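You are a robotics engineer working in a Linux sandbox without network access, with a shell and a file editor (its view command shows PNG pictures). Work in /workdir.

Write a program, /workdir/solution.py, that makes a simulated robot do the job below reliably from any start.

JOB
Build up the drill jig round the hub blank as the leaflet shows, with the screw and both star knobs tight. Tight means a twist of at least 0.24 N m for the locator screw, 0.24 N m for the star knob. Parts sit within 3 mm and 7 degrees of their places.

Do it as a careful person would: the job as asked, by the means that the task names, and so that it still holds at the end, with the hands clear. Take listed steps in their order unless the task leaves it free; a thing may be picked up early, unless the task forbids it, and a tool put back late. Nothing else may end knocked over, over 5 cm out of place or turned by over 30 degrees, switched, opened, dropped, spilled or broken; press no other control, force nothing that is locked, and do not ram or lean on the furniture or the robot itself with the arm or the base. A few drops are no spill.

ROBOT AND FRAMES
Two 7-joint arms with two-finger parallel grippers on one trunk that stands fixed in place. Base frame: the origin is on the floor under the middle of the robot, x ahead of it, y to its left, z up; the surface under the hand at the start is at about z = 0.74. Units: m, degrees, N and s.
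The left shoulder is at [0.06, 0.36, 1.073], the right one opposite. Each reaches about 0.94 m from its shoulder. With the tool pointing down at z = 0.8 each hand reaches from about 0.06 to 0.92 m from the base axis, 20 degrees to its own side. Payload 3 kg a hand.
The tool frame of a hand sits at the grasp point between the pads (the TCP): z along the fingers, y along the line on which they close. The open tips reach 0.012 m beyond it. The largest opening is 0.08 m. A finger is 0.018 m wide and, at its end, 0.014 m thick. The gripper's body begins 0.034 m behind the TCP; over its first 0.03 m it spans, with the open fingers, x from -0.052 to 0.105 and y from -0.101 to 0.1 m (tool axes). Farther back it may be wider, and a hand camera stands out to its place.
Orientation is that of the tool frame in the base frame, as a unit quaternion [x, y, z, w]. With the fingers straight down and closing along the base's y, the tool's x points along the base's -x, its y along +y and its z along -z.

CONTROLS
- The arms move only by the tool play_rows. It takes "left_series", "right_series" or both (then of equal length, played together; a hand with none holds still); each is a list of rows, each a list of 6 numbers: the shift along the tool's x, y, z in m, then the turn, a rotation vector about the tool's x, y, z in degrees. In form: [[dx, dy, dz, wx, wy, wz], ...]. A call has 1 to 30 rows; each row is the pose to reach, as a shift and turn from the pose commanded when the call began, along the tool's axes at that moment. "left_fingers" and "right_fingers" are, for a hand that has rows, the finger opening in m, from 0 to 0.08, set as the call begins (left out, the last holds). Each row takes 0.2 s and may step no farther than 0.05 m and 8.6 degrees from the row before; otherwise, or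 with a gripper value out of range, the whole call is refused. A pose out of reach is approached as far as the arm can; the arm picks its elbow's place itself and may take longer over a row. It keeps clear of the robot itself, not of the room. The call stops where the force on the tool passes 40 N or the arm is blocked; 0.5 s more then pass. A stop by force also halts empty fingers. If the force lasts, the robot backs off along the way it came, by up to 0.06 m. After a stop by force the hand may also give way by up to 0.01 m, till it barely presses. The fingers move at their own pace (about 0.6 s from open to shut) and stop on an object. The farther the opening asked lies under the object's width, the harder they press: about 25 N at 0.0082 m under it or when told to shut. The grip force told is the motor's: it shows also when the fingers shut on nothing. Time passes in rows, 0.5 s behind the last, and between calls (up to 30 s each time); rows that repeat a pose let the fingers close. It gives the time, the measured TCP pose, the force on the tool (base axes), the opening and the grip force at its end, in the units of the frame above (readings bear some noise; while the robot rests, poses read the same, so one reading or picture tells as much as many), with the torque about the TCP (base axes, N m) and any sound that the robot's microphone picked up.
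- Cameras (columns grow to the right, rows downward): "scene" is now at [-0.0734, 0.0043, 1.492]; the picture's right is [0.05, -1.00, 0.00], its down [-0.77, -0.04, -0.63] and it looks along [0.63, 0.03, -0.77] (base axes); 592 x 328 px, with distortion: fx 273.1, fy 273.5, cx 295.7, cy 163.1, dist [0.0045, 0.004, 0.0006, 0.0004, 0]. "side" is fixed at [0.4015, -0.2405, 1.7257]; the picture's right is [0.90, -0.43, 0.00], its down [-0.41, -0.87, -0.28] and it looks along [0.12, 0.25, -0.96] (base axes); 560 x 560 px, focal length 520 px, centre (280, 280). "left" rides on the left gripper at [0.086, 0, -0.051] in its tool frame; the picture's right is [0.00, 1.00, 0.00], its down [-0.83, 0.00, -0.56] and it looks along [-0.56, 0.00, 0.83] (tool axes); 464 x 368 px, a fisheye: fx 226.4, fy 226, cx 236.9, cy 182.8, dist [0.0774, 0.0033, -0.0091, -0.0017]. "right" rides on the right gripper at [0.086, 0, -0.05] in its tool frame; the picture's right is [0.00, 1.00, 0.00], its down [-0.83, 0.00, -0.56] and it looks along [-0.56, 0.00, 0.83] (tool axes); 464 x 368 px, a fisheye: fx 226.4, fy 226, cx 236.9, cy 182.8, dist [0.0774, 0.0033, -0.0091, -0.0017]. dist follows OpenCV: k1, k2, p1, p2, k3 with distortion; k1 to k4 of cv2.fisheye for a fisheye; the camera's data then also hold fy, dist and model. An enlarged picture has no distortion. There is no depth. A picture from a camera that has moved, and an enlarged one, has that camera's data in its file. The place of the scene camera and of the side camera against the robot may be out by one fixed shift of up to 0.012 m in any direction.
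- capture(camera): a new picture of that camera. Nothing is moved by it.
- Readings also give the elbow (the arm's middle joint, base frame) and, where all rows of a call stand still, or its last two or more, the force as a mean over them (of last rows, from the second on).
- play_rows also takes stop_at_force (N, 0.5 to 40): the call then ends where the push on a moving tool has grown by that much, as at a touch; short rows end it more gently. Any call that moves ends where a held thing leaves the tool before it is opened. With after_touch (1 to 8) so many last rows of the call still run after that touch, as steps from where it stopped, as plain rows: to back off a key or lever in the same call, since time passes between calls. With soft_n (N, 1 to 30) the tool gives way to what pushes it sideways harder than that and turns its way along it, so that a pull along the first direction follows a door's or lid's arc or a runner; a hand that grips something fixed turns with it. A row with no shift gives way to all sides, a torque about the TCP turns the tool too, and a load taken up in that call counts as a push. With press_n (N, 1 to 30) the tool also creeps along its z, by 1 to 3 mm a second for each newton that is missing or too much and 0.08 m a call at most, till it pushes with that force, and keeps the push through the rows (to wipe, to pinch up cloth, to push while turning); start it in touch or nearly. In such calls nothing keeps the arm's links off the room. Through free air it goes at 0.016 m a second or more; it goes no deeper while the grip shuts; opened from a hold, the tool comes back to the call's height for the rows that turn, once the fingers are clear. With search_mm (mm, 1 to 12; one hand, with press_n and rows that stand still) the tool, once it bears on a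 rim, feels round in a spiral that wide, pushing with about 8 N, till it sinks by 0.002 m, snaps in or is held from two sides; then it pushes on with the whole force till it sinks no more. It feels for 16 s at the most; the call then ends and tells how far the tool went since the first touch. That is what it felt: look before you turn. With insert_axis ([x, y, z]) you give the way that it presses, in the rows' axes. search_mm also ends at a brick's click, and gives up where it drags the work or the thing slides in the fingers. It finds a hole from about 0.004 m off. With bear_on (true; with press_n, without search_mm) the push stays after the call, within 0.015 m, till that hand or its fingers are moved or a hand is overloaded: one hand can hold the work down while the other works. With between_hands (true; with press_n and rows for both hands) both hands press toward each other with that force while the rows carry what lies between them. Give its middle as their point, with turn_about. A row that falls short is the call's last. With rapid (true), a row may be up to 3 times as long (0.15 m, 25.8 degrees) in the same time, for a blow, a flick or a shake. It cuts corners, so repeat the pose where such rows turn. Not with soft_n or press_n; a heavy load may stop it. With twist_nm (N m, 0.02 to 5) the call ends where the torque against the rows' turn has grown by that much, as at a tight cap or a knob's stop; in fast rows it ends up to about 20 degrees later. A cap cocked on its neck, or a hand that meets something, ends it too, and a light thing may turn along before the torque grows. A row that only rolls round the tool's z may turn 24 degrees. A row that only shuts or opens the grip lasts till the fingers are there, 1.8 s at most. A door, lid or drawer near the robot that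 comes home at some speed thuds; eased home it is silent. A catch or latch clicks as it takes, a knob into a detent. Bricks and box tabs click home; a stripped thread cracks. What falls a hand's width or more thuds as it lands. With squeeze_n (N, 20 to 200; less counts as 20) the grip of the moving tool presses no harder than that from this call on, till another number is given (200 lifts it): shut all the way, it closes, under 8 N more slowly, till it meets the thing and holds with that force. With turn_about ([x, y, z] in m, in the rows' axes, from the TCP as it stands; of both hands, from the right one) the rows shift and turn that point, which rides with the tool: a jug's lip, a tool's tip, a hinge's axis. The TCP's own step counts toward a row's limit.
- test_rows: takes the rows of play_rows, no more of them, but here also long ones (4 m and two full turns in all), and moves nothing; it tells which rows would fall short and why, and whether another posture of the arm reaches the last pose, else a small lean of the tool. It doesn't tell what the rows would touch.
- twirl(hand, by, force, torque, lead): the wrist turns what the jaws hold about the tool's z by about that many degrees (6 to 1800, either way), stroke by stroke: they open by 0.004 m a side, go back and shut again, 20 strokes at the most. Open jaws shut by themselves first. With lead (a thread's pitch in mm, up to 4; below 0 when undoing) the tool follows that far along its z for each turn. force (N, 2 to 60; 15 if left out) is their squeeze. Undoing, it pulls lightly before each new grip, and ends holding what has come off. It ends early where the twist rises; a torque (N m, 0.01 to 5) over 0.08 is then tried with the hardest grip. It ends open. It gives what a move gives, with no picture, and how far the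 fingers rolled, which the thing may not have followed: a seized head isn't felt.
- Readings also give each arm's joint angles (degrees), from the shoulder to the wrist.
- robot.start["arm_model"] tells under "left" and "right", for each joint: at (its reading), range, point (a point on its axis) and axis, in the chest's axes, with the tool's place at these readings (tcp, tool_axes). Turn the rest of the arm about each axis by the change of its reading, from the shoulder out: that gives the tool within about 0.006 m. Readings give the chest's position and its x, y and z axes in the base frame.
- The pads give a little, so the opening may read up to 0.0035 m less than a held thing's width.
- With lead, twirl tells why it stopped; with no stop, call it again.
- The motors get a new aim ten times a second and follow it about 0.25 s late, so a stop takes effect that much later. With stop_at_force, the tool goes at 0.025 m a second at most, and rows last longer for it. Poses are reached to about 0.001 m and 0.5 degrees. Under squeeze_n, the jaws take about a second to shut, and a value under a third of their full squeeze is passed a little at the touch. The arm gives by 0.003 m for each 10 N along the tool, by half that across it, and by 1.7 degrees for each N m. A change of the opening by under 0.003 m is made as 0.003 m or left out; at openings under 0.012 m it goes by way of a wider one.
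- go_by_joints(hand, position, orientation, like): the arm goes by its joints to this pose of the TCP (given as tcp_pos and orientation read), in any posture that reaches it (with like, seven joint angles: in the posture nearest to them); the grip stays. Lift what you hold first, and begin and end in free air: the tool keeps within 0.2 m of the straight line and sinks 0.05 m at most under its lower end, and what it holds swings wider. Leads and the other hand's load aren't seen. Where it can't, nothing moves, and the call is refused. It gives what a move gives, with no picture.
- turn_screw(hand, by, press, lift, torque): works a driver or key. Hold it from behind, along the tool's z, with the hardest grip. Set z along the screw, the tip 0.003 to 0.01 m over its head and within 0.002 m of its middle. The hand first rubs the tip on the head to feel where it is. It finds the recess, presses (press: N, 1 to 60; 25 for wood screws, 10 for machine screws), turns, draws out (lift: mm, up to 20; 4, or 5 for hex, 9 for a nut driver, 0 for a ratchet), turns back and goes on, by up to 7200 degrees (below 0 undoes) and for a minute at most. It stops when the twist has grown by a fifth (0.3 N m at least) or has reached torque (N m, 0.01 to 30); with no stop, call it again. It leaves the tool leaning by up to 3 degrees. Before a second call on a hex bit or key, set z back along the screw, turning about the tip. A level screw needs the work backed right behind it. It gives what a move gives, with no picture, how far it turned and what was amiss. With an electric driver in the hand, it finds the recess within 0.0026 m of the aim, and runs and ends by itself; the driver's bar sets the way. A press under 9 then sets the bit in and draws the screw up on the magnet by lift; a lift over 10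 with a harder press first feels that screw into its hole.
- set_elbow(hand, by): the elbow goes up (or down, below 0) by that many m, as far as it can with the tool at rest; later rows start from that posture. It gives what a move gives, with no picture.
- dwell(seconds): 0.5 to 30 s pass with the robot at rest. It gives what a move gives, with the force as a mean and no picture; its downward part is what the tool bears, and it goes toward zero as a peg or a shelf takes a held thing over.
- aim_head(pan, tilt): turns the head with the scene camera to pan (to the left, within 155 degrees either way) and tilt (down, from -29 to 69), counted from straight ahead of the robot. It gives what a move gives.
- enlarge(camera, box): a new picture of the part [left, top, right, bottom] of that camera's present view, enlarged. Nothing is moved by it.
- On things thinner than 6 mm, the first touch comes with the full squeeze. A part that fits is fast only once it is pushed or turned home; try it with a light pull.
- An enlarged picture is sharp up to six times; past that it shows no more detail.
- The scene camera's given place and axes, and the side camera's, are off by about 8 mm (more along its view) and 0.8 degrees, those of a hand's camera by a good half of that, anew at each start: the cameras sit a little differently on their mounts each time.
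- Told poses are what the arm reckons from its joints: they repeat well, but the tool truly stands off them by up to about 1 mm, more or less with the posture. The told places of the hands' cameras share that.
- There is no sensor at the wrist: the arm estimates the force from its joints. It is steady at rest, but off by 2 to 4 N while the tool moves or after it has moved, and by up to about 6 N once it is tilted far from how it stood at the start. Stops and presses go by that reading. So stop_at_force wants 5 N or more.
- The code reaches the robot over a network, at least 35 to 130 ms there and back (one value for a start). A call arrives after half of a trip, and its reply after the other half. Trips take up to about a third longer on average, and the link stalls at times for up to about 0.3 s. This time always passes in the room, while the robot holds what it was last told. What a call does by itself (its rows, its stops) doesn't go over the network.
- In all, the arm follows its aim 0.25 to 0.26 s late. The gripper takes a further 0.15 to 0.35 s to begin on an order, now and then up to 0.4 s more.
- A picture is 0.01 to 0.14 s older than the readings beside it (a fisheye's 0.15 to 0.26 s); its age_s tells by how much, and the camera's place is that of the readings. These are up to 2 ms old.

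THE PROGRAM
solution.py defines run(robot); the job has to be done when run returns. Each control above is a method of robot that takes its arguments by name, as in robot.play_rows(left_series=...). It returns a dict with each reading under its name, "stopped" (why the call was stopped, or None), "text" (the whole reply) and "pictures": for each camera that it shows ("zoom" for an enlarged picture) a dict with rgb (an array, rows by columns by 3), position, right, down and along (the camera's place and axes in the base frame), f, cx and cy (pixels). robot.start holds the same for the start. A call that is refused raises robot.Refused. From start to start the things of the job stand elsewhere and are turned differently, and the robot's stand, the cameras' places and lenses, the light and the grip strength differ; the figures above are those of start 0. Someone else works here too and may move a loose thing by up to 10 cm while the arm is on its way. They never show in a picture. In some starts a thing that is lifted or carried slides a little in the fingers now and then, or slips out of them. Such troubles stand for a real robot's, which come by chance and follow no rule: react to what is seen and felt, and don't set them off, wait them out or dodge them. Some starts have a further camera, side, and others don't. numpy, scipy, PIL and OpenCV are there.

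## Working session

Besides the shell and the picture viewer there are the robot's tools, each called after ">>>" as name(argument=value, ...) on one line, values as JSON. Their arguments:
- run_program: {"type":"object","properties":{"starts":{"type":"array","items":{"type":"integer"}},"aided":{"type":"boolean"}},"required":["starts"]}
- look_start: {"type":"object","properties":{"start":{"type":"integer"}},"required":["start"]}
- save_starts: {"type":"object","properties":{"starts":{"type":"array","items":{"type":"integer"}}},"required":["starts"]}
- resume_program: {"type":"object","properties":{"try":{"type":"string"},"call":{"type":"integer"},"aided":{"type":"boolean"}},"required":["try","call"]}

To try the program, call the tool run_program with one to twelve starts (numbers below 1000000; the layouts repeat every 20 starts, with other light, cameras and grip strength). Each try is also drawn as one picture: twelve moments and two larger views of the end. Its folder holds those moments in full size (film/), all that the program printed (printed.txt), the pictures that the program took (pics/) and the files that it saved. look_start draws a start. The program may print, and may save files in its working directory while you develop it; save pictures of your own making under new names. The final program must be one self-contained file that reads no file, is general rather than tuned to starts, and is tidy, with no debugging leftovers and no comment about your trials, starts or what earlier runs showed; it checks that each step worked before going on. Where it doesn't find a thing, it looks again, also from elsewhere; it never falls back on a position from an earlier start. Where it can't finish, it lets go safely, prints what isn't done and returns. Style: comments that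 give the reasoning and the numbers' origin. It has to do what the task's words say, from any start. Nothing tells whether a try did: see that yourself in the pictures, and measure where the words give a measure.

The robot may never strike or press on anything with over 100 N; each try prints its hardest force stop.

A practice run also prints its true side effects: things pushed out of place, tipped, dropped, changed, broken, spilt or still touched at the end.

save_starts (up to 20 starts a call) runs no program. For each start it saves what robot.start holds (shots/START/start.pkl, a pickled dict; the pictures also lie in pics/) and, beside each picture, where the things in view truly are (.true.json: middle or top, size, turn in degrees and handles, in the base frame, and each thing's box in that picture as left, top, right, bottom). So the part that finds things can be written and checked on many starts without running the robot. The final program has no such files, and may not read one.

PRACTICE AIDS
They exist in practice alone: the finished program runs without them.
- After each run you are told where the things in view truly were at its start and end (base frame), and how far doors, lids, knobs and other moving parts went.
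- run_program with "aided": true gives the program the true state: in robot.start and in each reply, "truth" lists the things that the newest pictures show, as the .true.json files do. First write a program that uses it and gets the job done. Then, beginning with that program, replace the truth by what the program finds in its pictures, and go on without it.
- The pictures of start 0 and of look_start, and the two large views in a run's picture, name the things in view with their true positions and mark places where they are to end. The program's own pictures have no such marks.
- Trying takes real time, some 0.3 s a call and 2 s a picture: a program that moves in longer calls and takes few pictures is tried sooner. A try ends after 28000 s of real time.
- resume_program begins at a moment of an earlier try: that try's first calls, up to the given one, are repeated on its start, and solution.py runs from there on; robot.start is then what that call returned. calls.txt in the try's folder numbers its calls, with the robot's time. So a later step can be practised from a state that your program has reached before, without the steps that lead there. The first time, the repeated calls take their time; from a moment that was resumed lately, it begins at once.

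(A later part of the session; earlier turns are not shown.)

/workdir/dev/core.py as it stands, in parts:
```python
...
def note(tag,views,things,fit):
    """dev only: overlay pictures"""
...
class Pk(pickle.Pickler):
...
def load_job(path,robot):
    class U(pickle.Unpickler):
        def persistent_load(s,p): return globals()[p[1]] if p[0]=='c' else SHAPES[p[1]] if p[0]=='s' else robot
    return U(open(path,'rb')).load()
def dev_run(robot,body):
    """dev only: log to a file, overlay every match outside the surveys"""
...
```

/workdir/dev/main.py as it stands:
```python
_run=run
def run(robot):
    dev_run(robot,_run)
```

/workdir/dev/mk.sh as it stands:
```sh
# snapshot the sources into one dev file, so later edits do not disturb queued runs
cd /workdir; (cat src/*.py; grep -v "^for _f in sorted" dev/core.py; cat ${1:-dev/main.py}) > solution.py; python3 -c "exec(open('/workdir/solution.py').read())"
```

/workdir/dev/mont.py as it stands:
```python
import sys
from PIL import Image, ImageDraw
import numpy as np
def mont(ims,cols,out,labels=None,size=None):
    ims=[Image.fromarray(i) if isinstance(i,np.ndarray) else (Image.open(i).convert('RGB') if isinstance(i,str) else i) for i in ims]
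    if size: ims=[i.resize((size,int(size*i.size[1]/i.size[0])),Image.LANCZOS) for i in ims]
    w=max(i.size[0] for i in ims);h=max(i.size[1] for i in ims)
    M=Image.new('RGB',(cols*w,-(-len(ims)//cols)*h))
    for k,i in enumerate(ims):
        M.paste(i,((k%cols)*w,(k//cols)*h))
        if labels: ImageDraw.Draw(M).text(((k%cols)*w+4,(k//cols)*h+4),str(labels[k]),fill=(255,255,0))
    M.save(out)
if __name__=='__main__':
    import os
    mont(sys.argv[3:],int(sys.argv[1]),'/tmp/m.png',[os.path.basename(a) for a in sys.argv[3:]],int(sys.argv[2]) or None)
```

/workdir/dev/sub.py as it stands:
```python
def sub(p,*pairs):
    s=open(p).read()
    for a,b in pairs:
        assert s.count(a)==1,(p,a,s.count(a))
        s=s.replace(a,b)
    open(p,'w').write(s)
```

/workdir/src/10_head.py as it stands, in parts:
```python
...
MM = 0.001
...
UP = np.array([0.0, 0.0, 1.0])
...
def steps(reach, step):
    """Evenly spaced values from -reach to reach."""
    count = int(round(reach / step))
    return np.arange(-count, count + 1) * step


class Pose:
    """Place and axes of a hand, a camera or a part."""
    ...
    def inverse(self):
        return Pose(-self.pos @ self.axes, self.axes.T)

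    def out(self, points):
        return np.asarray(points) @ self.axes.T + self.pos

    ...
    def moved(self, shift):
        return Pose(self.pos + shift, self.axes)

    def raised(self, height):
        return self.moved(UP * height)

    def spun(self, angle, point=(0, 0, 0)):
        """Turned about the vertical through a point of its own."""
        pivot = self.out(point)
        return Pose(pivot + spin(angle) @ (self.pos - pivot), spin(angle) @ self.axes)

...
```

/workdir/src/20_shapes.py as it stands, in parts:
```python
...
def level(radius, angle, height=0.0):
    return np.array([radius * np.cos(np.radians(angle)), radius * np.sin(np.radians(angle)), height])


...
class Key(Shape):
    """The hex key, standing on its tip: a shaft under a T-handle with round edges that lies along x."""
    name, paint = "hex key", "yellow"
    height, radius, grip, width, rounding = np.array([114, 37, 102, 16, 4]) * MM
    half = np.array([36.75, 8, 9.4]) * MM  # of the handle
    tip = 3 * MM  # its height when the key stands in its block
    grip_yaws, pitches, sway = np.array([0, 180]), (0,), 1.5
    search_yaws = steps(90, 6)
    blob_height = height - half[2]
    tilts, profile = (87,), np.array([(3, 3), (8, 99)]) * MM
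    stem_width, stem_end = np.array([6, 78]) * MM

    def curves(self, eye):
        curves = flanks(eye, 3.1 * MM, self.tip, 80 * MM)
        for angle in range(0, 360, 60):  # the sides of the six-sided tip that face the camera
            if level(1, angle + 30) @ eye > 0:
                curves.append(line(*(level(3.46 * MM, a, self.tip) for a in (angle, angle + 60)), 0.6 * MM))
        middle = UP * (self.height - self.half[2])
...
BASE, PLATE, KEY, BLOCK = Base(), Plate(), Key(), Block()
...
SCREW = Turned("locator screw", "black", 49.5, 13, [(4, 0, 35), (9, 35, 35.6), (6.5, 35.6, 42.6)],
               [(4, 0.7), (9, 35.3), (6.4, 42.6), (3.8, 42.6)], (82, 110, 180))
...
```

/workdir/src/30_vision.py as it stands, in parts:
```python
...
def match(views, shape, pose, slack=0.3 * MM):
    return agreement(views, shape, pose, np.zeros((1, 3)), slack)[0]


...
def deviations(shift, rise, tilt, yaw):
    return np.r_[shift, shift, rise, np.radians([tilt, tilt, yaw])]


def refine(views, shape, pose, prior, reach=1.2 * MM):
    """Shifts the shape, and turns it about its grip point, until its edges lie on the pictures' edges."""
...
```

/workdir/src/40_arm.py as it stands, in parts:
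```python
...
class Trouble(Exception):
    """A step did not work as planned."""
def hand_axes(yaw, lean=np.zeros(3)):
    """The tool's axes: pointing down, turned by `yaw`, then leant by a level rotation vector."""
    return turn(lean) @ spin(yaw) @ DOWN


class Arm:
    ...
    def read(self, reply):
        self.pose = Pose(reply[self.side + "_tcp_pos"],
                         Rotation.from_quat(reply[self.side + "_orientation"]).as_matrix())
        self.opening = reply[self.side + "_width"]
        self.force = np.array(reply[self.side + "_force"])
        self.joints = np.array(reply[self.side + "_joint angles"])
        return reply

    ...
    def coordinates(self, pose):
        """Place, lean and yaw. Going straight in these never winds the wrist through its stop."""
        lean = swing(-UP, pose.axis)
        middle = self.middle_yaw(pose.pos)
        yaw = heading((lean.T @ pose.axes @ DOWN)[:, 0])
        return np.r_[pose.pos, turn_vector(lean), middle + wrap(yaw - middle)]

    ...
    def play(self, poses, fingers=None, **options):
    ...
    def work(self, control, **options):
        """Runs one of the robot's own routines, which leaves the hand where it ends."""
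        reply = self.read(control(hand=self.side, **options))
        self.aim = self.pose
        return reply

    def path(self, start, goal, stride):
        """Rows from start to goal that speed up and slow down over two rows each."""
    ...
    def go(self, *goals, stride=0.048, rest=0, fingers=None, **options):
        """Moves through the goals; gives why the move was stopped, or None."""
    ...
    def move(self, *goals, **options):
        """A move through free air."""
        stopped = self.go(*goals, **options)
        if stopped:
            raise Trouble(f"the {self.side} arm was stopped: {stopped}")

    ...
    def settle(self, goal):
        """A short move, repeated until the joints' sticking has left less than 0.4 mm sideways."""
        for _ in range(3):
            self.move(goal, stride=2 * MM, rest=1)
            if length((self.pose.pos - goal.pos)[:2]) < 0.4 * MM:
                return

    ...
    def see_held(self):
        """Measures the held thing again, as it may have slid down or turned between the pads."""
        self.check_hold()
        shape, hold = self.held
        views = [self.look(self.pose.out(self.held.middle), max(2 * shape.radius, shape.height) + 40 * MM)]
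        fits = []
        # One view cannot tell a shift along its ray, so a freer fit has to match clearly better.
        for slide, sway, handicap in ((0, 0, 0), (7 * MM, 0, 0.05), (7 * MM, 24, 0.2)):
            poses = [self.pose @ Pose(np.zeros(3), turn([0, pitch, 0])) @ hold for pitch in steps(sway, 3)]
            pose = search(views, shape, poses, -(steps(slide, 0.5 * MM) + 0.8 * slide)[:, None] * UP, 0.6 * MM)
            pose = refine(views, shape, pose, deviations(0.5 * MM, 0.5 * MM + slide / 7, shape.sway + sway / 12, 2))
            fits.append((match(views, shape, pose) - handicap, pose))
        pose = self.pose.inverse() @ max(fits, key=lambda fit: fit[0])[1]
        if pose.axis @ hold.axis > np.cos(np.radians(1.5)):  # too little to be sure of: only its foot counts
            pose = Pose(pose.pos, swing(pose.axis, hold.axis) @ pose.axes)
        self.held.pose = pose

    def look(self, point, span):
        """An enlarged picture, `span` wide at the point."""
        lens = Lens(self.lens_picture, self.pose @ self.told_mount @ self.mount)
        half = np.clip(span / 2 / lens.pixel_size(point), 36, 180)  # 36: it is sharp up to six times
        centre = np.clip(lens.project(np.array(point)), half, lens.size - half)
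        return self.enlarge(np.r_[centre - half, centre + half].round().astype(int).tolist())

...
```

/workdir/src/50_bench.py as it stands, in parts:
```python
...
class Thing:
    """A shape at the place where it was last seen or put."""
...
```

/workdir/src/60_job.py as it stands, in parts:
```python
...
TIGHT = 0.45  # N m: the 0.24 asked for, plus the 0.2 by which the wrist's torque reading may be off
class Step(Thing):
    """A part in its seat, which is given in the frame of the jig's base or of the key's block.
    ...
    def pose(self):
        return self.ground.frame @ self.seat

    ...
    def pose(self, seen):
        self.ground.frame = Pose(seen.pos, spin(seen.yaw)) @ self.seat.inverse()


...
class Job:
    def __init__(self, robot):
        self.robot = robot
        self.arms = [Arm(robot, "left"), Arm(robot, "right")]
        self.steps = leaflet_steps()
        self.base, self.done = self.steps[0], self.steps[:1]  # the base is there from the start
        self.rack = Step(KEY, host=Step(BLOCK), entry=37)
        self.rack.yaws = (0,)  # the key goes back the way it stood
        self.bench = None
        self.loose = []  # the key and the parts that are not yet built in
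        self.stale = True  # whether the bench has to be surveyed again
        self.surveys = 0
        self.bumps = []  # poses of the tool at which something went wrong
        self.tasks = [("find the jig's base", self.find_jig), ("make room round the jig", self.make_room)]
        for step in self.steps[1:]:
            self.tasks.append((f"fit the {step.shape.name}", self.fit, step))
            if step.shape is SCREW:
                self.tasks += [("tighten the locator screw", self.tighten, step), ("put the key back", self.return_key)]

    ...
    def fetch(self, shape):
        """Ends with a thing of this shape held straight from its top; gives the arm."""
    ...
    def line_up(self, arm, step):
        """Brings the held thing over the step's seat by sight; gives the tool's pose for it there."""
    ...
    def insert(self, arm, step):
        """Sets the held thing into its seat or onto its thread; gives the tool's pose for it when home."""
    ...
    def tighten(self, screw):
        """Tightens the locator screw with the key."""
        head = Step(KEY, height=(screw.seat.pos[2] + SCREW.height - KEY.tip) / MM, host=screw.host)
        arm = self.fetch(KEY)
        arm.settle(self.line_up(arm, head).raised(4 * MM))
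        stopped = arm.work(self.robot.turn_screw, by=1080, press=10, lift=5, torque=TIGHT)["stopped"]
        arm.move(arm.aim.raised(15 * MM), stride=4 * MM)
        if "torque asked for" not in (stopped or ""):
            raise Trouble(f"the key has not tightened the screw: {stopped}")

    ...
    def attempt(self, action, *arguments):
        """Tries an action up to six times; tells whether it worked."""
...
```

```bash
cd /workdir; cut -c1-230 runs/013_start301/log.txt
```

```text
[([0.685, 0.01, 0.77], -81.0)] [ 20.2  45.6  10.9  85.8  -9.3  49.  -24. ]
open tq [-0.17, -0.02, 0.03] F [-1.2, 1.1, 0.8] w 0.0233 0.1 yaw -28.0 None
shut tq [-0.15, 0.01, 0.04] F [-0.2, 2.2, 1.0] w 0.0118 40.8 yaw -28.0 None
shut200 tq [-0.18, 0.02, 0.02] F [0.1, 2.7, 0.9] w 0.0118 41.6 yaw -28.0 None
+0 tq [0.01, 0.1, 0.03] F [0.5, 0.9, 0.2] w 0.0118 40.7 yaw -30.7 None
+1 tq [0.02, 0.13, 0.1] F [0.5, 0.5, 0.3] w 0.0118 41.6 yaw -33.6 None
+2 tq [0.05, 0.12, 0.06] F [0.6, 0.1, -0.9] w 0.0118 40.8 yaw -36.8 None
[([0.685, 0.01, 0.77], -81.0)]
+3 tq [-0.12, 0.14, 0.09] F [-0.5, 2.7, 0.8] w 0.0115 41.1 yaw -39.8 None
+4 tq [0.14, 0.02, -0.07] F [-0.9, -0.2, 0.2] w 0.0107 41.6 yaw -43.0 None
+5 tq [-0.13, 0.01, 0.01] F [-1.7, 1.8, 2.0] w 0.0107 40.7 yaw -46.2 None
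[([0.685, 0.01, 0.77], -80.0)]
+6 tq [-0.01, 0.21, 0.06] F [0.4, 1.0, 1.9] w 0.0104 40.8 yaw -48.9 None
+7 tq [0.0, 0.1, 0.19] F [1.8, -0.1, 1.8] w 0.0104 41.3 yaw -51.7 None
+8 tq [0.05, 0.0, 0.17] F [-1.0, -0.4, 5.2] w 0.0104 40.7 yaw -54.8 None
[([0.685, 0.01, 0.77], -84.0)]
+9 tq [0.11, 0.02, 0.22] F [-1.0, 0.4, 4.3] w 0.0104 41.2 yaw -57.5 None
+10 tq [0.02, 0.13, 0.3] F [-0.8, 2.3, 4.9] w 0.0104 41.1 yaw -60.7 None
+11 tq [0.09, 0.03, 0.38] F [1.0, -2.1, 1.8] w 0.0107 41.1 yaw -63.5 None
[([0.685, 0.01, 0.77], -90.0)]
-0 tq [0.06, 0.2, 0.09] F [2.5, -1.1, 2.7] w 0.0104 41.0 yaw -61.0 None
-1 tq [-0.02, 0.19, -0.06] F [0.5, -0.1, 3.6] w 0.0104 40.9 yaw -58.3 None
-2 tq [0.12, 0.1, -0.1] F [0.9, -2.2, 2.8] w 0.0104 40.7 yaw -55.2 None
[([0.685, 0.01, 0.77], -87.0)]
-3 tq [0.07, 0.26, -0.05] F [0.7, 0.5, 3.6] w 0.0104 41.6 yaw -52.1 None
-4 tq [0.13, 0.12, 0.01] F [-0.2, 0.0, 4.3] w 0.0104 41.1 yaw -49.1 None
-5 tq [-0.16, 0.01, -0.01] F [-2.3, 2.5, 5.6] w 0.0104 41.1 yaw -46.1 None
[([0.685, 0.01, 0.77], -78.0)]
-6 tq [-0.08, 0.11, 0.01] F [0.6, 0.3, 1.8] w 0.0104 41.3 yaw -43.1 None
-7 tq [-0.05, 0.12, -0.03] F [1.0, 1.1, 2.4] w 0.0104 41.0 yaw -40.1 None
-8 tq [-0.11, 0.09, -0.02] F [0.1, 0.9, 1.7] w 0.0104 40.4 yaw -37.1 None
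[([0.685, 0.01, 0.77], -69.0)]
-9 tq [-0.11, 0.23, 0.03] F [0.2, 1.8, 2.8] w 0.0104 40.6 yaw -33.9 None
[([0.685, 0.01, 0.771], -66.0)]
   >> twirl 364.6 the twist at the wrist rose to the torque asked for | fingers rolled: 12.0 / strokes: 2 / stopped: the twist at the wrist rose to the torque asked for
twirl tq [-0.18, -0.07, 0.11] F [-0.8, 1.0, 0.7] w 0.0189 0.0 yaw -49.1 the twist at the wrist rose to the torque asked for
0.12 [([0.685, 0.01, 0.77], -79.0)]
   >> twirl 374.1 None | fingers rolled: 90.0 / strokes: 2
twirl tq [-0.03, 0.09, 0.09] F [0.0, 0.3, -0.6] w 0.0192 0.1 yaw -139.3 None
0.3 [([0.685, 0.01, 0.77], -83.0)]
   >> twirl 382.9 None | fingers rolled: 90.0 / strokes: 2
twirl tq [-0.1, -0.02, 0.01] F [-1.2, 0.4, 0.0] w 0.0207 0.0 yaw -229.2 None
0.45 [([0.685, 0.01, 0.77], -83.0)]
real 137.87956428527832 {'capture': [12, 18.842002868652344], 'play_rows': [27, 66.21893954277039], 'twirl': [3, 52.74210500717163]}
```

```bash
cd /workdir; cat > dev/x2.py <<'EOF'
def body(robot):
    job=load_job('/workdir/runs/012_start301/state/116.pkl',robot)
    arm=job.arms[0]; screw=job.steps[2]; R=job.arms[1]
    def snap(a,p,span,tag,things=()):
        v=a.look(p,span); note(tag,[v],list(things),0); return v
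    top=screw.pose.out(UP*SCREW.height)
    snap(arm,top,0.02,'head',[screw])
    arm=job.fetch(KEY)
    def raw():
        v=arm.look(arm.pose.out(arm.held.middle),0.154); v2=arm.look(arm.pose.out(arm.held.pose.out(UP*KEY.tip)),0.03)
        p=refine([v],KEY,arm.pose@arm.held.pose,deviations(2*MM,2*MM,2,2)); h=arm.pose.inverse()@p
        print('raw',h.out(UP*KEY.tip)/MM,h.out(UP*KEY.grip)/MM,h.axis,match([v],KEY,p)); note('tip',[v2],[Thing(KEY,p)],0)
        arm.held.pose=h
    head=Step(KEY,height=(screw.seat.pos[2]+SCREW.height-KEY.tip)/MM,host=screw.host)
    goal=job.line_up(arm,head); raw()
    # touch the base's top, 25 mm from the middle
    spot=Step(KEY,level(0.028,60),17,job.base)
    arm.move(goal.moved(spot.pose.pos-head.pose.pos).raised(45*MM),stride=10*MM)
    g=Pose(spot.pose.pos,(arm.aim@arm.held.pose).axes)@arm.held.pose.inverse()
    arm.move(g.raised(8*MM),stride=10*MM,rest=1); raw()
    for k in range(12):
        r=arm.play([g.raised((5-k*0.7)*MM)]*3); print(k,'dz',(arm.pose.pos-g.pos)/MM,arm.force)
        if abs(arm.force[2])>8: break
    raw()
    arm.move(goal.moved(spot.pose.pos-head.pose.pos).raised(12*MM),stride=10*MM)
    goal=job.line_up(arm,head); raw()
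    arm.settle(goal.raised(3*MM))
    # the other hand's camera looks from the side
    for yaw in (-90,):
        R.move(Pose(top+[-0.06,-0.25,0.2],hand_axes(60)),rest=1)
        R.move(Pose(top+[-0.06,-0.17,0.07],hand_axes(60,[20,0,0])),rest=1)
        snap(R,top,0.03,'side',[screw,Thing(KEY,arm.pose@arm.held.pose)])
    print(arm.coordinates(arm.pose))
    job.robot=None
    Pk(open('job.pkl','wb')).dump(job)
def run(robot): dev_run(robot,body)
EOF
python3 - <<'EOF'
exec(open('/workdir/dev/core.py').read())
print(hand_axes(60)[:,0], hand_axes(-90)[:,0], hand_axes(90)[:,0])
EOF
```

```text
[-0.5   -0.866  0.   ] [-0.  1.  0.] [-0. -1.  0.]
```

```bash
cd /workdir; python3 - <<'EOF'
s=open('/workdir/dev/x2.py').read()
a=s.index("    # the other hand's camera"); b=s.index("    print(arm.coordinates(arm.pose))")
s=s[:a]+'''    snap(arm,top,0.03,'over',[screw])
    def rep(tag): print(tag,'d',(arm.pose.pos-goal.pos)/MM,'F',arm.force,'yaw',round(arm.coordinates(arm.pose)[6],1))
    arm.go(goal.raised(-8*MM),stride=MM,stop_at_force=6); rep('touch')
    snap(arm,top,0.03,'touch',[screw]); raw()
    for k in range(8):
        r=arm.play([arm.aim.spun(-4),arm.aim.spun(-8),arm.aim.spun(-8)],press_n=5); arm.aim=arm.pose; rep(f'turn{k}'); print(r['left_wrist_torque'])
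        if arm.pose.pos[2]<goal.pos[2]-2.5*MM: break
    snap(arm,top,0.03,'turned',[screw]); raw()
'''+s[b:]
s=s.replace("    job.robot=None\n","")
open('/workdir/dev/x2.py','w').write(s)
EOF
sh dev/mk.sh dev/x2.py
```

```text
(no output)
```

>>> resume_program(try="012_start301", call=116, aided=true)

```text
start 301: the program ran to its end; ended at 369 s after 54 calls; force stops 0; side effects: jig key is still touched; picture: runs/014_start301/film.png
truly, at the start (base frame, m): jig base middle [0.685, 0.01, 0.783], turned -90.0 degrees; centre locator middle [0.466, -0.069, 0.753], turned -70.0 degrees; rest button middle [0.583, 0.068, 0.749], turned -161.0 degrees; rest button middle [0.785, -0.253, 0.749], turned 95.0 degrees; rest button middle [0.582, -0.01, 0.749], turned 16.0 degrees; hub blank middle [0.736, 0.211, 0.754], turned -68.0 degrees; bush plate middle [0.498, 0.146, 0.759], turned 88.0 degrees; spacer sleeve middle [0.802, -0.069, 0.761], turned 119.0 degrees; spacer sleeve middle [0.802, 0.068, 0.761], turned -102.0 degrees; large drill bush middle [0.803, 0.006, 0.751], turned 116.0 degrees; large drill bush middle [0.477, -0.121, 0.751], turned 9.0 degrees; small drill bush middle [0.639, -0.265, 0.751], turned -33.0 degrees; small drill bush middle [0.866, -0.243, 0.751], turned -143.0 degrees; locator screw middle [0.527, -0.052, 0.761], turned -98.0 degrees; star knob middle [0.518, -0.01, 0.751], turned 2.0 degrees; star knob middle [0.529, -0.286, 0.751], turned -175.0 degrees
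truly, at the end (base frame, m): jig base middle [0.685, 0.01, 0.783], turned -90.0 degrees; centre locator middle [0.685, 0.01, 0.77], turned -81.0 degrees; rest button middle [0.583, 0.068, 0.749], turned -161.0 degrees; rest button middle [0.785, -0.253, 0.749], turned 95.0 degrees; rest button middle [0.582, -0.01, 0.749], turned 16.0 degrees; hub blank middle [0.736, 0.211, 0.754], turned -68.0 degrees; bush plate middle [0.498, 0.146, 0.759], turned 88.0 degrees; spacer sleeve middle [0.802, -0.069, 0.761], turned 119.0 degrees; spacer sleeve middle [0.802, 0.068, 0.761], turned -102.0 degrees; large drill bush middle [0.434, 0.019, 0.751], turned 25.0 degrees; large drill bush middle [0.477, -0.121, 0.751], turned 9.0 degrees; small drill bush middle [0.639, -0.265, 0.751], turned -33.0 degrees; small drill bush middle [0.866, -0.243, 0.751], turned -143.0 degrees; locator screw middle [0.685, 0.01, 0.77], turned -81.0 degrees; star knob middle [0.518, -0.01, 0.751], turned 2.0 degrees; star knob middle [0.529, -0.286, 0.751], turned -175.0 degrees
```

```bash
cd /workdir; grep -v "see_held fit" runs/014_start301/log.txt | cut -c1-230; cd runs/014_start301/ov;  python3 /workdir/dev/mont.py 4 480 *head.jpg *tip.jpg *over.jpg *touch.jpg *turned.jpg
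```

```text
   [0] head fit 0.00 [([0.686, 0.0112, 0.7482], np.float64(-0.0))]
   pick left hex key at [ 0.4743 -0.1902  0.7963] tilt 0 hand [   0.   -0.    0. -100.] cost 0.0
   [1] look_closely fit 0.66 [([0.4748, -0.194, 0.7393], np.float64(81.7))]
   [2] look_closely fit 0.31 [([0.4679, -0.2862, 0.7421], np.float64(171.9))]
   [3] close_in fit 0.54 [([0.476, -0.1905, 0.7393], np.float64(81.9))]
   [4] close_in fit 0.43 [([0.475, -0.1923, 0.7369], np.float64(81.2))]
   seized [  0.3778   0.     102.014 ] 179.9 0.0155
   held [ -1.2405  -0.5222 101.5585] 179.9 0.0155
   [8] see_host fit 0.76 [([0.6852, 0.0107, 0.7568], np.float64(-0.0))]
   held [ -0.9647  -0.8987 101.413 ] 179.9 0.0155
   [12] see_host fit 0.77 [([0.6853, 0.0107, 0.7563], np.float64(-0.0))]
   [13] raw fit 0.50 [([0.684, 0.0117, 0.7967], np.float64(111.6))]
raw [-0.9785 -0.6004 97.8502] [ 0.2451 -0.1556 -1.1412] [ 0.0124  0.0045 -0.9999] 0.49673557969241255
   [14] tip fit 0.00 [([0.684, 0.0117, 0.7967], np.float64(111.6))]
   [15] raw fit 0.85 [([0.6991, 0.0347, 0.7645], np.float64(110.4))]
raw [-0.823  -0.5381 97.8032] [ 0.7437  0.5627 -1.1783] [ 0.0158  0.0111 -0.9998] 0.8490228188265102
   [16] tip fit 0.00 [([0.6991, 0.0347, 0.7645], np.float64(110.4))]
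0 dz [-0.1276 -0.243   4.5325] [0.6 1.3 0.2]
1 dz [-0.0276 -0.243   4.6325] [0.9 1.1 0. ]
2 dz [-0.0276  0.757   3.6325] [ 1.4 -0.1 -0.6]
3 dz [-0.0276 -0.043   2.2325] [ 0.7  0.4 -0.3]
4 dz [-0.0276 -0.043   2.3325] [ 0.5  0.1 -0.5]
5 dz [-0.1276 -0.143   1.1325] [0.3 0.4 0.2]
6 dz [-0.0276 -0.043   0.9325] [-0.1  0.5 -0.9]
7 dz [-0.0276 -0.043  -0.6675] [-0.6  1.2 -1.2]
8 dz [ 0.0724 -0.043  -0.4675] [-0.6  1.1 -1.2]
9 dz [-0.0276 -0.043  -1.0675] [-0.2  0.2  0.7]
10 dz [ 0.0724 -0.043  -2.1675] [0.3 1.  0. ]
11 dz [ 0.0724 -0.043  -2.1675] [0.1 1.4 0. ]
   [17] raw fit 0.86 [([0.6991, 0.0352, 0.7541], np.float64(110.1))]
raw [-0.6949 -0.5726 97.9206] [ 0.6269  0.529  -1.0644] [ 0.0134  0.0111 -0.9998] 0.8628047110570275
   [18] tip fit 0.00 [([0.6991, 0.0352, 0.7541], np.float64(110.1))]
   held [ -0.7964  -0.994  100.8802] 179.0 0.0155
   [22] see_host fit 0.78 [([0.685, 0.0108, 0.7568], np.float64(-0.0))]
   held [ -0.849   -0.3743 101.0442] 179.0 0.0155
   [26] see_host fit 0.73 [([0.6852, 0.0113, 0.7578], np.float64(-0.0))]
   [27] raw fit 0.74 [([0.6857, 0.0105, 0.7957], np.float64(110.0))]
raw [-0.9337 -0.3124 98.1523] [ 0.4962  0.5924 -0.8332] [ 0.0144  0.0091 -0.9999] 0.7435311609281161
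   [28] tip fit 0.00 [([0.6857, 0.0105, 0.7957], np.float64(110.0))]
   [29] over fit 0.00 [([0.6852, 0.0113, 0.7495], np.float64(-0.0))]
touch d [ 0.4718  0.0191 -4.9611] F [-0.1  0.5  3.6] yaw -70.3
   [30] touch fit 0.00 [([0.6852, 0.0113, 0.7495], np.float64(-0.0))]
   [31] raw fit 0.79 [([0.6851, 0.0132, 0.7844], np.float64(110.1))]
raw [ 0.502  -0.4693 97.8169] [ 1.1516  0.5801 -1.1754] [ 0.0066  0.0106 -0.9999] 0.7890676136392987
   [32] tip fit 0.00 [([0.6851, 0.0132, 0.7844], np.float64(110.1))]
   >> play_rows 368.6 None | left joints allow a turn about the tool's z of: [180.0, -190.0]
turn0 d [ 0.1718 -0.7809 -5.0611] F [0.4 2.  4.1] yaw -78.2
[-0.17, 0.16, 0.01]
   [33] turned fit 0.00 [([0.6852, 0.0113, 0.7495], np.float64(-0.0))]
   [34] raw fit 0.81 [([0.6853, 0.0132, 0.7849], np.float64(102.3))]
raw [ 1.2421 -0.5305 97.2805] [ 1.5667  0.7544 -1.7106] [ 0.0033  0.013  -0.9999] 0.8089045223426709
   [35] tip fit 0.00 [([0.6853, 0.0132, 0.7849], np.float64(102.3))]
[  0.6848   0.0098   0.8851   1.3001  -0.7618   0.     -78.2322]
real 99.78452014923096 {'enlarge': [27, 35.45367074012756], 'play_rows': [27, 62.24075675010681]}
```

View /tmp/m.png

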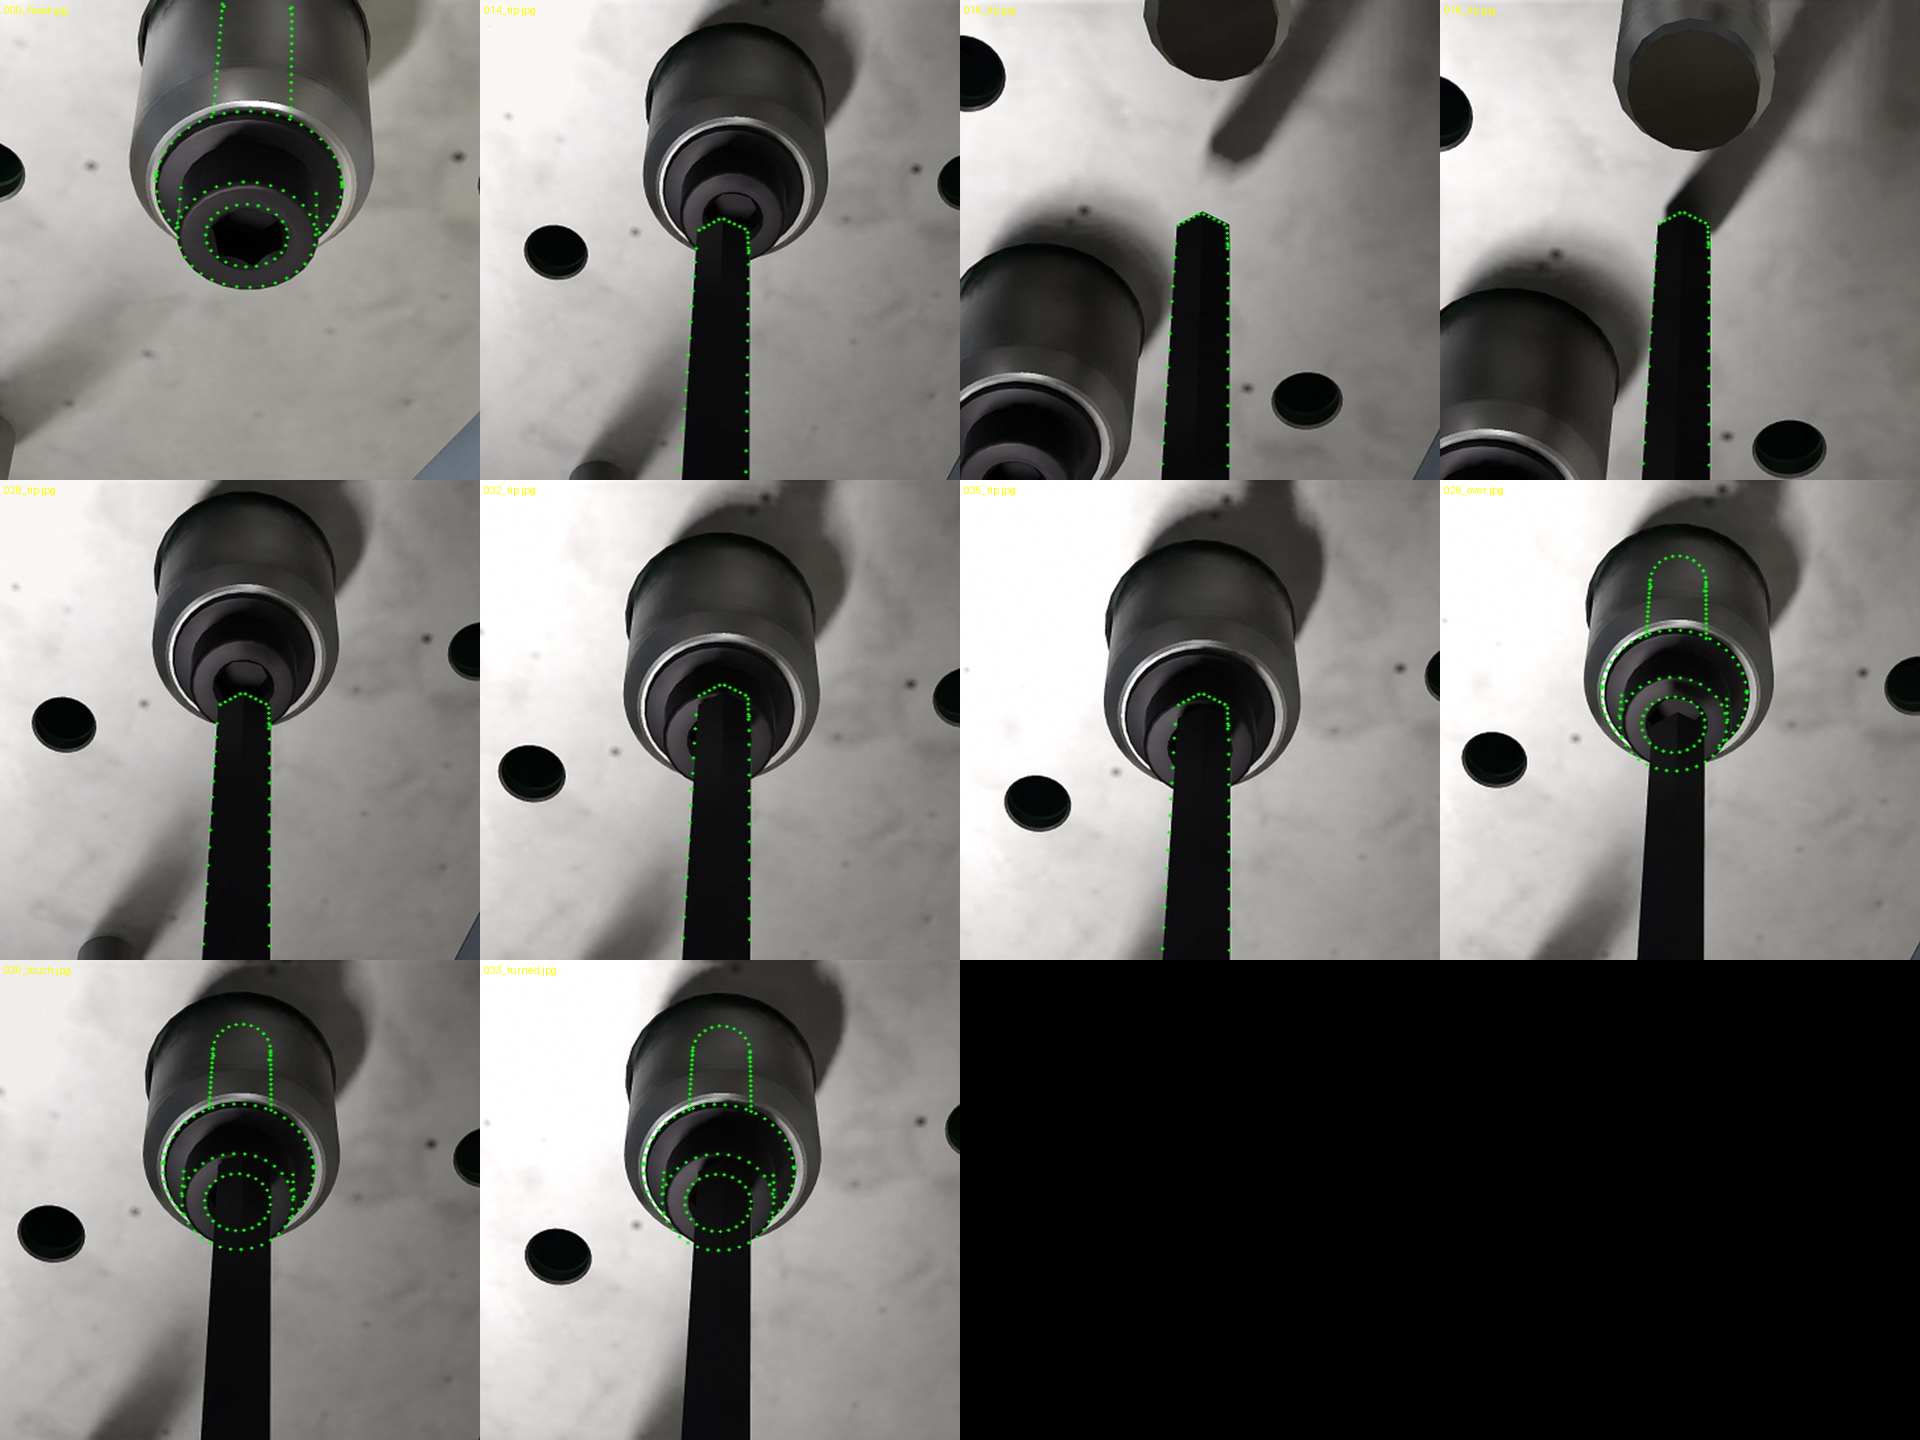

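```bash
cd /workdir; cat > /tmp/e.py <<'EOF'
import sys; sys.path.insert(0,'/workdir/dev')
from sub import sub
sub('/workdir/src/20_shapes.py',("tip = 3 * MM","tip = 7 * MM"),("np.array([(3, 3), (8, 99)])","np.array([(3, 7), (8, 99)])"))
sub('/workdir/src/40_arm.py',("""        if pose.axis @ hold.axis > np.cos(np.radians(1.5)):  # too little to be sure of: only its foot counts
""","""        # On a short part so small a tilt cannot be told for sure, and only its foot counts.
        if shape is not KEY and pose.axis @ hold.axis > np.cos(np.radians(1.5)):
"""))
sub('/workdir/src/60_job.py',("""        if "torque asked for" not in (stopped or ""):
            raise Trouble(f"the key""","""        if "twist has grown" not in (stopped or ""):
            raise Trouble(f"the key"""),("entry=37)","entry=33)"))
EOF
python3 /tmp/e.py; cat > dev/x2.py <<'EOF'
def body(robot):
    job=load_job('/workdir/runs/012_start301/state/116.pkl',robot); job.rack.entry=33*MM
    arm=job.arms[0]; screw=job.steps[2]; R=job.arms[1]
    def snap(a,p,span,tag,things=()):
        v=a.look(p,span); note(tag,[v],list(things),0); return v
    def tr(name='locator screw'):
        return [(t['centre'],t['yaw']) for t in robot.capture(camera='left')['truth'] if t['name'] in(name,'jig base')]
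    top=screw.pose.out(UP*SCREW.height)
    arm=job.fetch(KEY)
    def raw():
        h=arm.held.pose; print('raw tip',h.out(UP*KEY.tip)/MM,'grip',h.out(UP*KEY.grip)/MM,h.axis)
    head=Step(KEY,height=(screw.seat.pos[2]+SCREW.height-KEY.tip)/MM,host=screw.host)
    goal=job.line_up(arm,head); raw()
    spot=Step(KEY,level(0.028,60),20-KEY.tip/MM,job.base)
    arm.move(goal.moved(spot.pose.pos-head.pose.pos).raised(45*MM),stride=10*MM)
    g=goal.moved(spot.pose.pos-head.pose.pos); print('frame',job.base.pose.pos)
    arm.move(g.raised(8*MM),stride=10*MM,rest=1)
    for k in range(14):
        r=arm.play([g.raised((2-k*0.5)*MM)]*3); print(k,'dz',(arm.pose.pos-g.pos)/MM,arm.force,'tipz',arm.pose.out(arm.held.pose.out(UP*KEY.tip))[2])
        if abs(arm.force[2])>7: break
    snap(arm,spot.pose.out(UP*KEY.tip),0.02,'touch',[Thing(KEY,arm.pose@arm.held.pose)])
    arm.move(goal.moved(spot.pose.pos-head.pose.pos).raised(45*MM),stride=10*MM)
    for k in range(2):
        goal=job.line_up(arm,head); raw()
        arm.settle(goal.raised(4*MM))
        snap(arm,top,0.03,'over',[screw,Thing(KEY,arm.pose@arm.held.pose)])
        r=arm.work(robot.turn_screw, by=1080, press=10, lift=5, torque=TIGHT); print('end',(arm.pose.pos-goal.pos)/MM,arm.coordinates(arm.pose),arm.force,r['left_wrist_torque'],tr())
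        snap(arm,top,0.03,'after',[screw])
        arm.move(arm.aim.raised(15 * MM), stride=4 * MM)
    job.attempt(job.return_key)
def run(robot): dev_run(robot,body)
EOF
sh dev/mk.sh dev/x2.py
```

```text
(no output)
```

>>> resume_program(try="012_start301", call=116, aided=true)

```text
start 301: the program ran to its end; ended at 464 s after 70 calls; force stops 0; side effects: none; picture: runs/015_start301/film.png
truly, at the start (base frame, m): jig base middle [0.685, 0.01, 0.783], turned -90.0 degrees; centre locator middle [0.466, -0.069, 0.753], turned -70.0 degrees; rest button middle [0.583, 0.068, 0.749], turned -161.0 degrees; rest button middle [0.785, -0.253, 0.749], turned 95.0 degrees; rest button middle [0.582, -0.01, 0.749], turned 16.0 degrees; hub blank middle [0.736, 0.211, 0.754], turned -68.0 degrees; bush plate middle [0.498, 0.146, 0.759], turned 88.0 degrees; spacer sleeve middle [0.802, -0.069, 0.761], turned 119.0 degrees; spacer sleeve middle [0.802, 0.068, 0.761], turned -102.0 degrees; large drill bush middle [0.803, 0.006, 0.751], turned 116.0 degrees; large drill bush middle [0.477, -0.121, 0.751], turned 9.0 degrees; small drill bush middle [0.639, -0.265, 0.751], turned -33.0 degrees; small drill bush middle [0.866, -0.243, 0.751], turned -143.0 degrees; locator screw middle [0.527, -0.052, 0.761], turned -98.0 degrees; star knob middle [0.518, -0.01, 0.751], turned 2.0 degrees; star knob middle [0.529, -0.286, 0.751], turned -175.0 degrees
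truly, at the end (base frame, m): jig base middle [0.685, 0.01, 0.783], turned -90.0 degrees; centre locator middle [0.685, 0.01, 0.77], turned -81.0 degrees; rest button middle [0.583, 0.068, 0.749], turned -161.0 degrees; rest button middle [0.785, -0.253, 0.749], turned 95.0 degrees; rest button middle [0.582, -0.01, 0.749], turned 16.0 degrees; hub blank middle [0.736, 0.211, 0.754], turned -68.0 degrees; bush plate middle [0.498, 0.146, 0.759], turned 88.0 degrees; spacer sleeve middle [0.802, -0.069, 0.761], turned 119.0 degrees; spacer sleeve middle [0.802, 0.068, 0.761], turned -102.0 degrees; large drill bush middle [0.434, 0.019, 0.751], turned 25.0 degrees; large drill bush middle [0.477, -0.121, 0.751], turned 9.0 degrees; small drill bush middle [0.639, -0.265, 0.751], turned -33.0 degrees; small drill bush middle [0.866, -0.243, 0.751], turned -143.0 degrees; locator screw middle [0.685, 0.01, 0.77], turned -108.0 degrees; star knob middle [0.518, -0.01, 0.751], turned 2.0 degrees; star knob middle [0.529, -0.286, 0.751], turned -175.0 degrees
```

```bash
cd /workdir; cat runs/015_start301/log.txt | cut -c1-230; cd runs/015_start301/ov;  python3 /workdir/dev/mont.py 4 480 *touch.jpg *over.jpg *after.jpg $(ls *see_host.jpg | tail -2) $(ls *see_held.jpg | tail -1)
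```

```text
   pick left hex key at [ 0.4743 -0.1902  0.7963] tilt 0 hand [   0.   -0.    0. -100.] cost 0.0
   [0] look_closely fit 0.70 [([0.475, -0.1926, 0.7393], np.float64(81.7))]
   [1] look_closely fit 0.31 [([0.4673, -0.2857, 0.7421], np.float64(170.8))]
   [2] close_in fit 0.52 [([0.4759, -0.1903, 0.7393], np.float64(81.8))]
   [3] close_in fit 0.37 [([0.4749, -0.1919, 0.7375], np.float64(80.9))]
   seized [ -0.8689   0.     102.8982] 179.7 0.0155
   [4] see_held fit 0.80 [([0.6857, 0.0128, 0.838], np.float64(110.1))]
   [5] see_held fit 0.86 [([0.6855, 0.0132, 0.8386], np.float64(110.1))]
   [6] see_held fit 0.87 [([0.6854, 0.0133, 0.8389], np.float64(110.1))]
   held [ -0.2054   0.4009 102.0635] 179.7 0.0155
   [7] see_host fit 0.79 [([0.685, 0.0107, 0.7566], np.float64(-0.0))]
   [8] see_held fit 0.80 [([0.6851, 0.0105, 0.7925], np.float64(110.3))]
   [9] see_held fit 0.80 [([0.6851, 0.0106, 0.7925], np.float64(110.3))]
   [10] see_held fit 0.80 [([0.6851, 0.0106, 0.7925], np.float64(110.3))]
   held [ -0.4041   0.3881 101.9403] 179.9 0.0155
   [11] see_host fit 0.76 [([0.6852, 0.0112, 0.7573], np.float64(-0.0))]
raw tip [-0.4138  0.4035 94.9403] grip [-0.5452  0.6125 -0.0594] [-0.0014  0.0022 -1.    ]
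frame [0.6852 0.0112 0.7403]
0 dz [-0.146  -0.092   2.0907] [-0.8  0.7  0.7] tipz 0.762364820221961
1 dz [-0.246  -0.092   1.9907] [-0.9  0.9  0.5] tipz 0.7622627298696109
2 dz [-0.246  -0.092   0.7907] [ 0.2 -0.7  0. ] tipz 0.7610608025480561
3 dz [-0.246  -0.092   0.7907] [ 0.1 -0.7  0.1] tipz 0.7610608025480561
4 dz [ 0.754   0.008  -0.1093] [-0.4 -0.3  1. ] tipz 0.7601608025480561
5 dz [-0.246   0.208  -0.4093] [-0.2  0.2  0.1] tipz 0.7598608025480561
6 dz [-0.446  -0.192  -0.7093] [-0.2 -0.1 -0.6] tipz 0.7595610111447557
7 dz [ 0.554  -0.292  -0.9093] [-1.6  0.5  1.5] tipz 0.7593610167428292
8 dz [ 0.554  -0.292  -0.9093] [-1.2  0.4  1.6] tipz 0.7593610111447556
9 dz [ 0.154   0.108  -0.9093] [-0.6 -0.7  4.9] tipz 0.7593648132445099
10 dz [ 0.154   0.208  -0.9093] [-0.7 -0.7  8.5] tipz 0.7593672840262791
   [12] touch fit 0.00 [([0.6998, 0.0353, 0.7524], np.float64(110.2))]
   [13] see_held fit 0.87 [([0.6855, 0.0107, 0.8406], np.float64(109.6))]
   [14] see_held fit 0.87 [([0.6854, 0.0109, 0.8408], np.float64(109.6))]
   [15] see_held fit 0.87 [([0.6854, 0.0109, 0.8408], np.float64(109.6))]
   held [ -0.2523   0.5211 101.5497] 179.8 0.0155
   [16] see_host fit 0.77 [([0.6854, 0.0109, 0.7571], np.float64(-0.0))]
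   [17] see_held fit 0.79 [([0.6848, 0.0119, 0.7921], np.float64(110.2))]
   [18] see_held fit 0.78 [([0.6849, 0.0117, 0.7919], np.float64(110.1))]
   [19] see_held fit 0.78 [([0.6849, 0.0117, 0.7919], np.float64(110.1))]
   held [  0.4346   0.4842 101.7191] 179.6 0.0155
   [20] see_host fit 0.77 [([0.6855, 0.0108, 0.756], np.float64(-0.0))]
raw tip [ 0.3877  0.4963 94.7192] grip [-0.2495  0.6599 -0.2785] [-0.0067  0.0017 -1.    ]
   [21] over fit 0.00 [([0.6855, 0.0108, 0.7477], np.float64(-0.0)), ([0.6863, 0.0108, 0.7872], np.float64(109.9))]
   >> turn_screw 423.9 the twist has grown | turned: 34.0 / stopped: the twist has grown
end [ 0.0803  0.2091 -3.3048] [   0.6849    0.011     0.8817   -0.4362    0.4369    0.     -133.6931] [1.6 1.  0.7] [-0.17, 0.27, 0.07] [([0.685, 0.01, 0.783], -90.0), ([0.685, 0.01, 0.77], -100.0)]
   [22] after fit 0.00 [([0.6855, 0.0108, 0.7477], np.float64(-0.0))]
   [23] see_held fit 0.86 [([0.6852, 0.0106, 0.838], np.float64(110.2))]
   [24] see_held fit 0.86 [([0.6851, 0.0106, 0.8381], np.float64(110.2))]
   [25] see_held fit 0.86 [([0.6851, 0.0106, 0.8381], np.float64(110.2))]
   held [  0.6555  -0.3577 101.5032] 179.3 0.0155
   [26] see_host fit 0.75 [([0.6851, 0.011, 0.7566], np.float64(-0.0))]
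   [27] see_held fit 0.83 [([0.6859, 0.0108, 0.792], np.float64(110.2))]
   [28] see_held fit 0.83 [([0.6859, 0.0107, 0.792], np.float64(110.2))]
   [29] see_held fit 0.83 [([0.6859, 0.0108, 0.792], np.float64(110.2))]
   held [  0.6511  -0.1857 101.5596] 179.5 0.0155
   [30] see_host fit 0.74 [([0.6853, 0.0114, 0.7574], np.float64(-0.0))]
raw tip [ 0.6012 -0.1483 94.5599] grip [-0.0763  0.359  -0.4363] [-0.0071  0.0053 -1.    ]
   [31] over fit 0.00 [([0.6853, 0.0114, 0.7491], np.float64(-0.0)), ([0.6854, 0.0117, 0.7882], np.float64(110.2))]
   >> turn_screw 442.7 the twist has grown | turned: 0.0 / stopped: the twist has grown
end [ 1.1072 -0.5764 -4.7602] [  0.686    0.0108   0.8815  -0.6824   0.4373   0.     -81.5631] [1.2 0.5 0.6] [-0.15, 0.28, -0.03] [([0.685, 0.01, 0.783], -90.0), ([0.685, 0.01, 0.77], -108.0)]
   [32] after fit 0.00 [([0.6853, 0.0114, 0.7491], np.float64(-0.0))]
== return_key call 57 t 444.2
   [33] see_held fit 0.90 [([0.4758, -0.1908, 0.8247], np.float64(81.8))]
   [34] see_held fit 0.90 [([0.4758, -0.1908, 0.8247], np.float64(81.8))]
   [35] see_held fit 0.90 [([0.4758, -0.1908, 0.8247], np.float64(81.8))]
   held [  0.9596  -0.0562 101.7522] 179.2 0.0155
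   [36] see_host fit 0.78 [([0.4745, -0.1911, 0.7378], np.float64(81.6))]
   [37] see_held fit 0.83 [([0.4739, -0.1901, 0.7794], np.float64(81.2))]
   [38] see_held fit 0.83 [([0.4739, -0.1902, 0.7793], np.float64(81.2))]
   [39] see_held fit 0.83 [([0.4739, -0.1902, 0.7793], np.float64(81.2))]
   held [  1.1971   0.4164 101.8114] 179.2 0.0155
   [40] see_host fit 0.67 [([0.4747, -0.191, 0.7383], np.float64(81.8))]
   down [0.1942 0.0243 0.4344] [0.5 1.8 0.6]
real 285.0396897792816 {'play_rows': [42, 111.62804460525513], 'enlarge': [24, 33.05445742607117], 'turn_screw': [2, 133.64384245872498], 'capture': [2, 4.684385776519775]}
```

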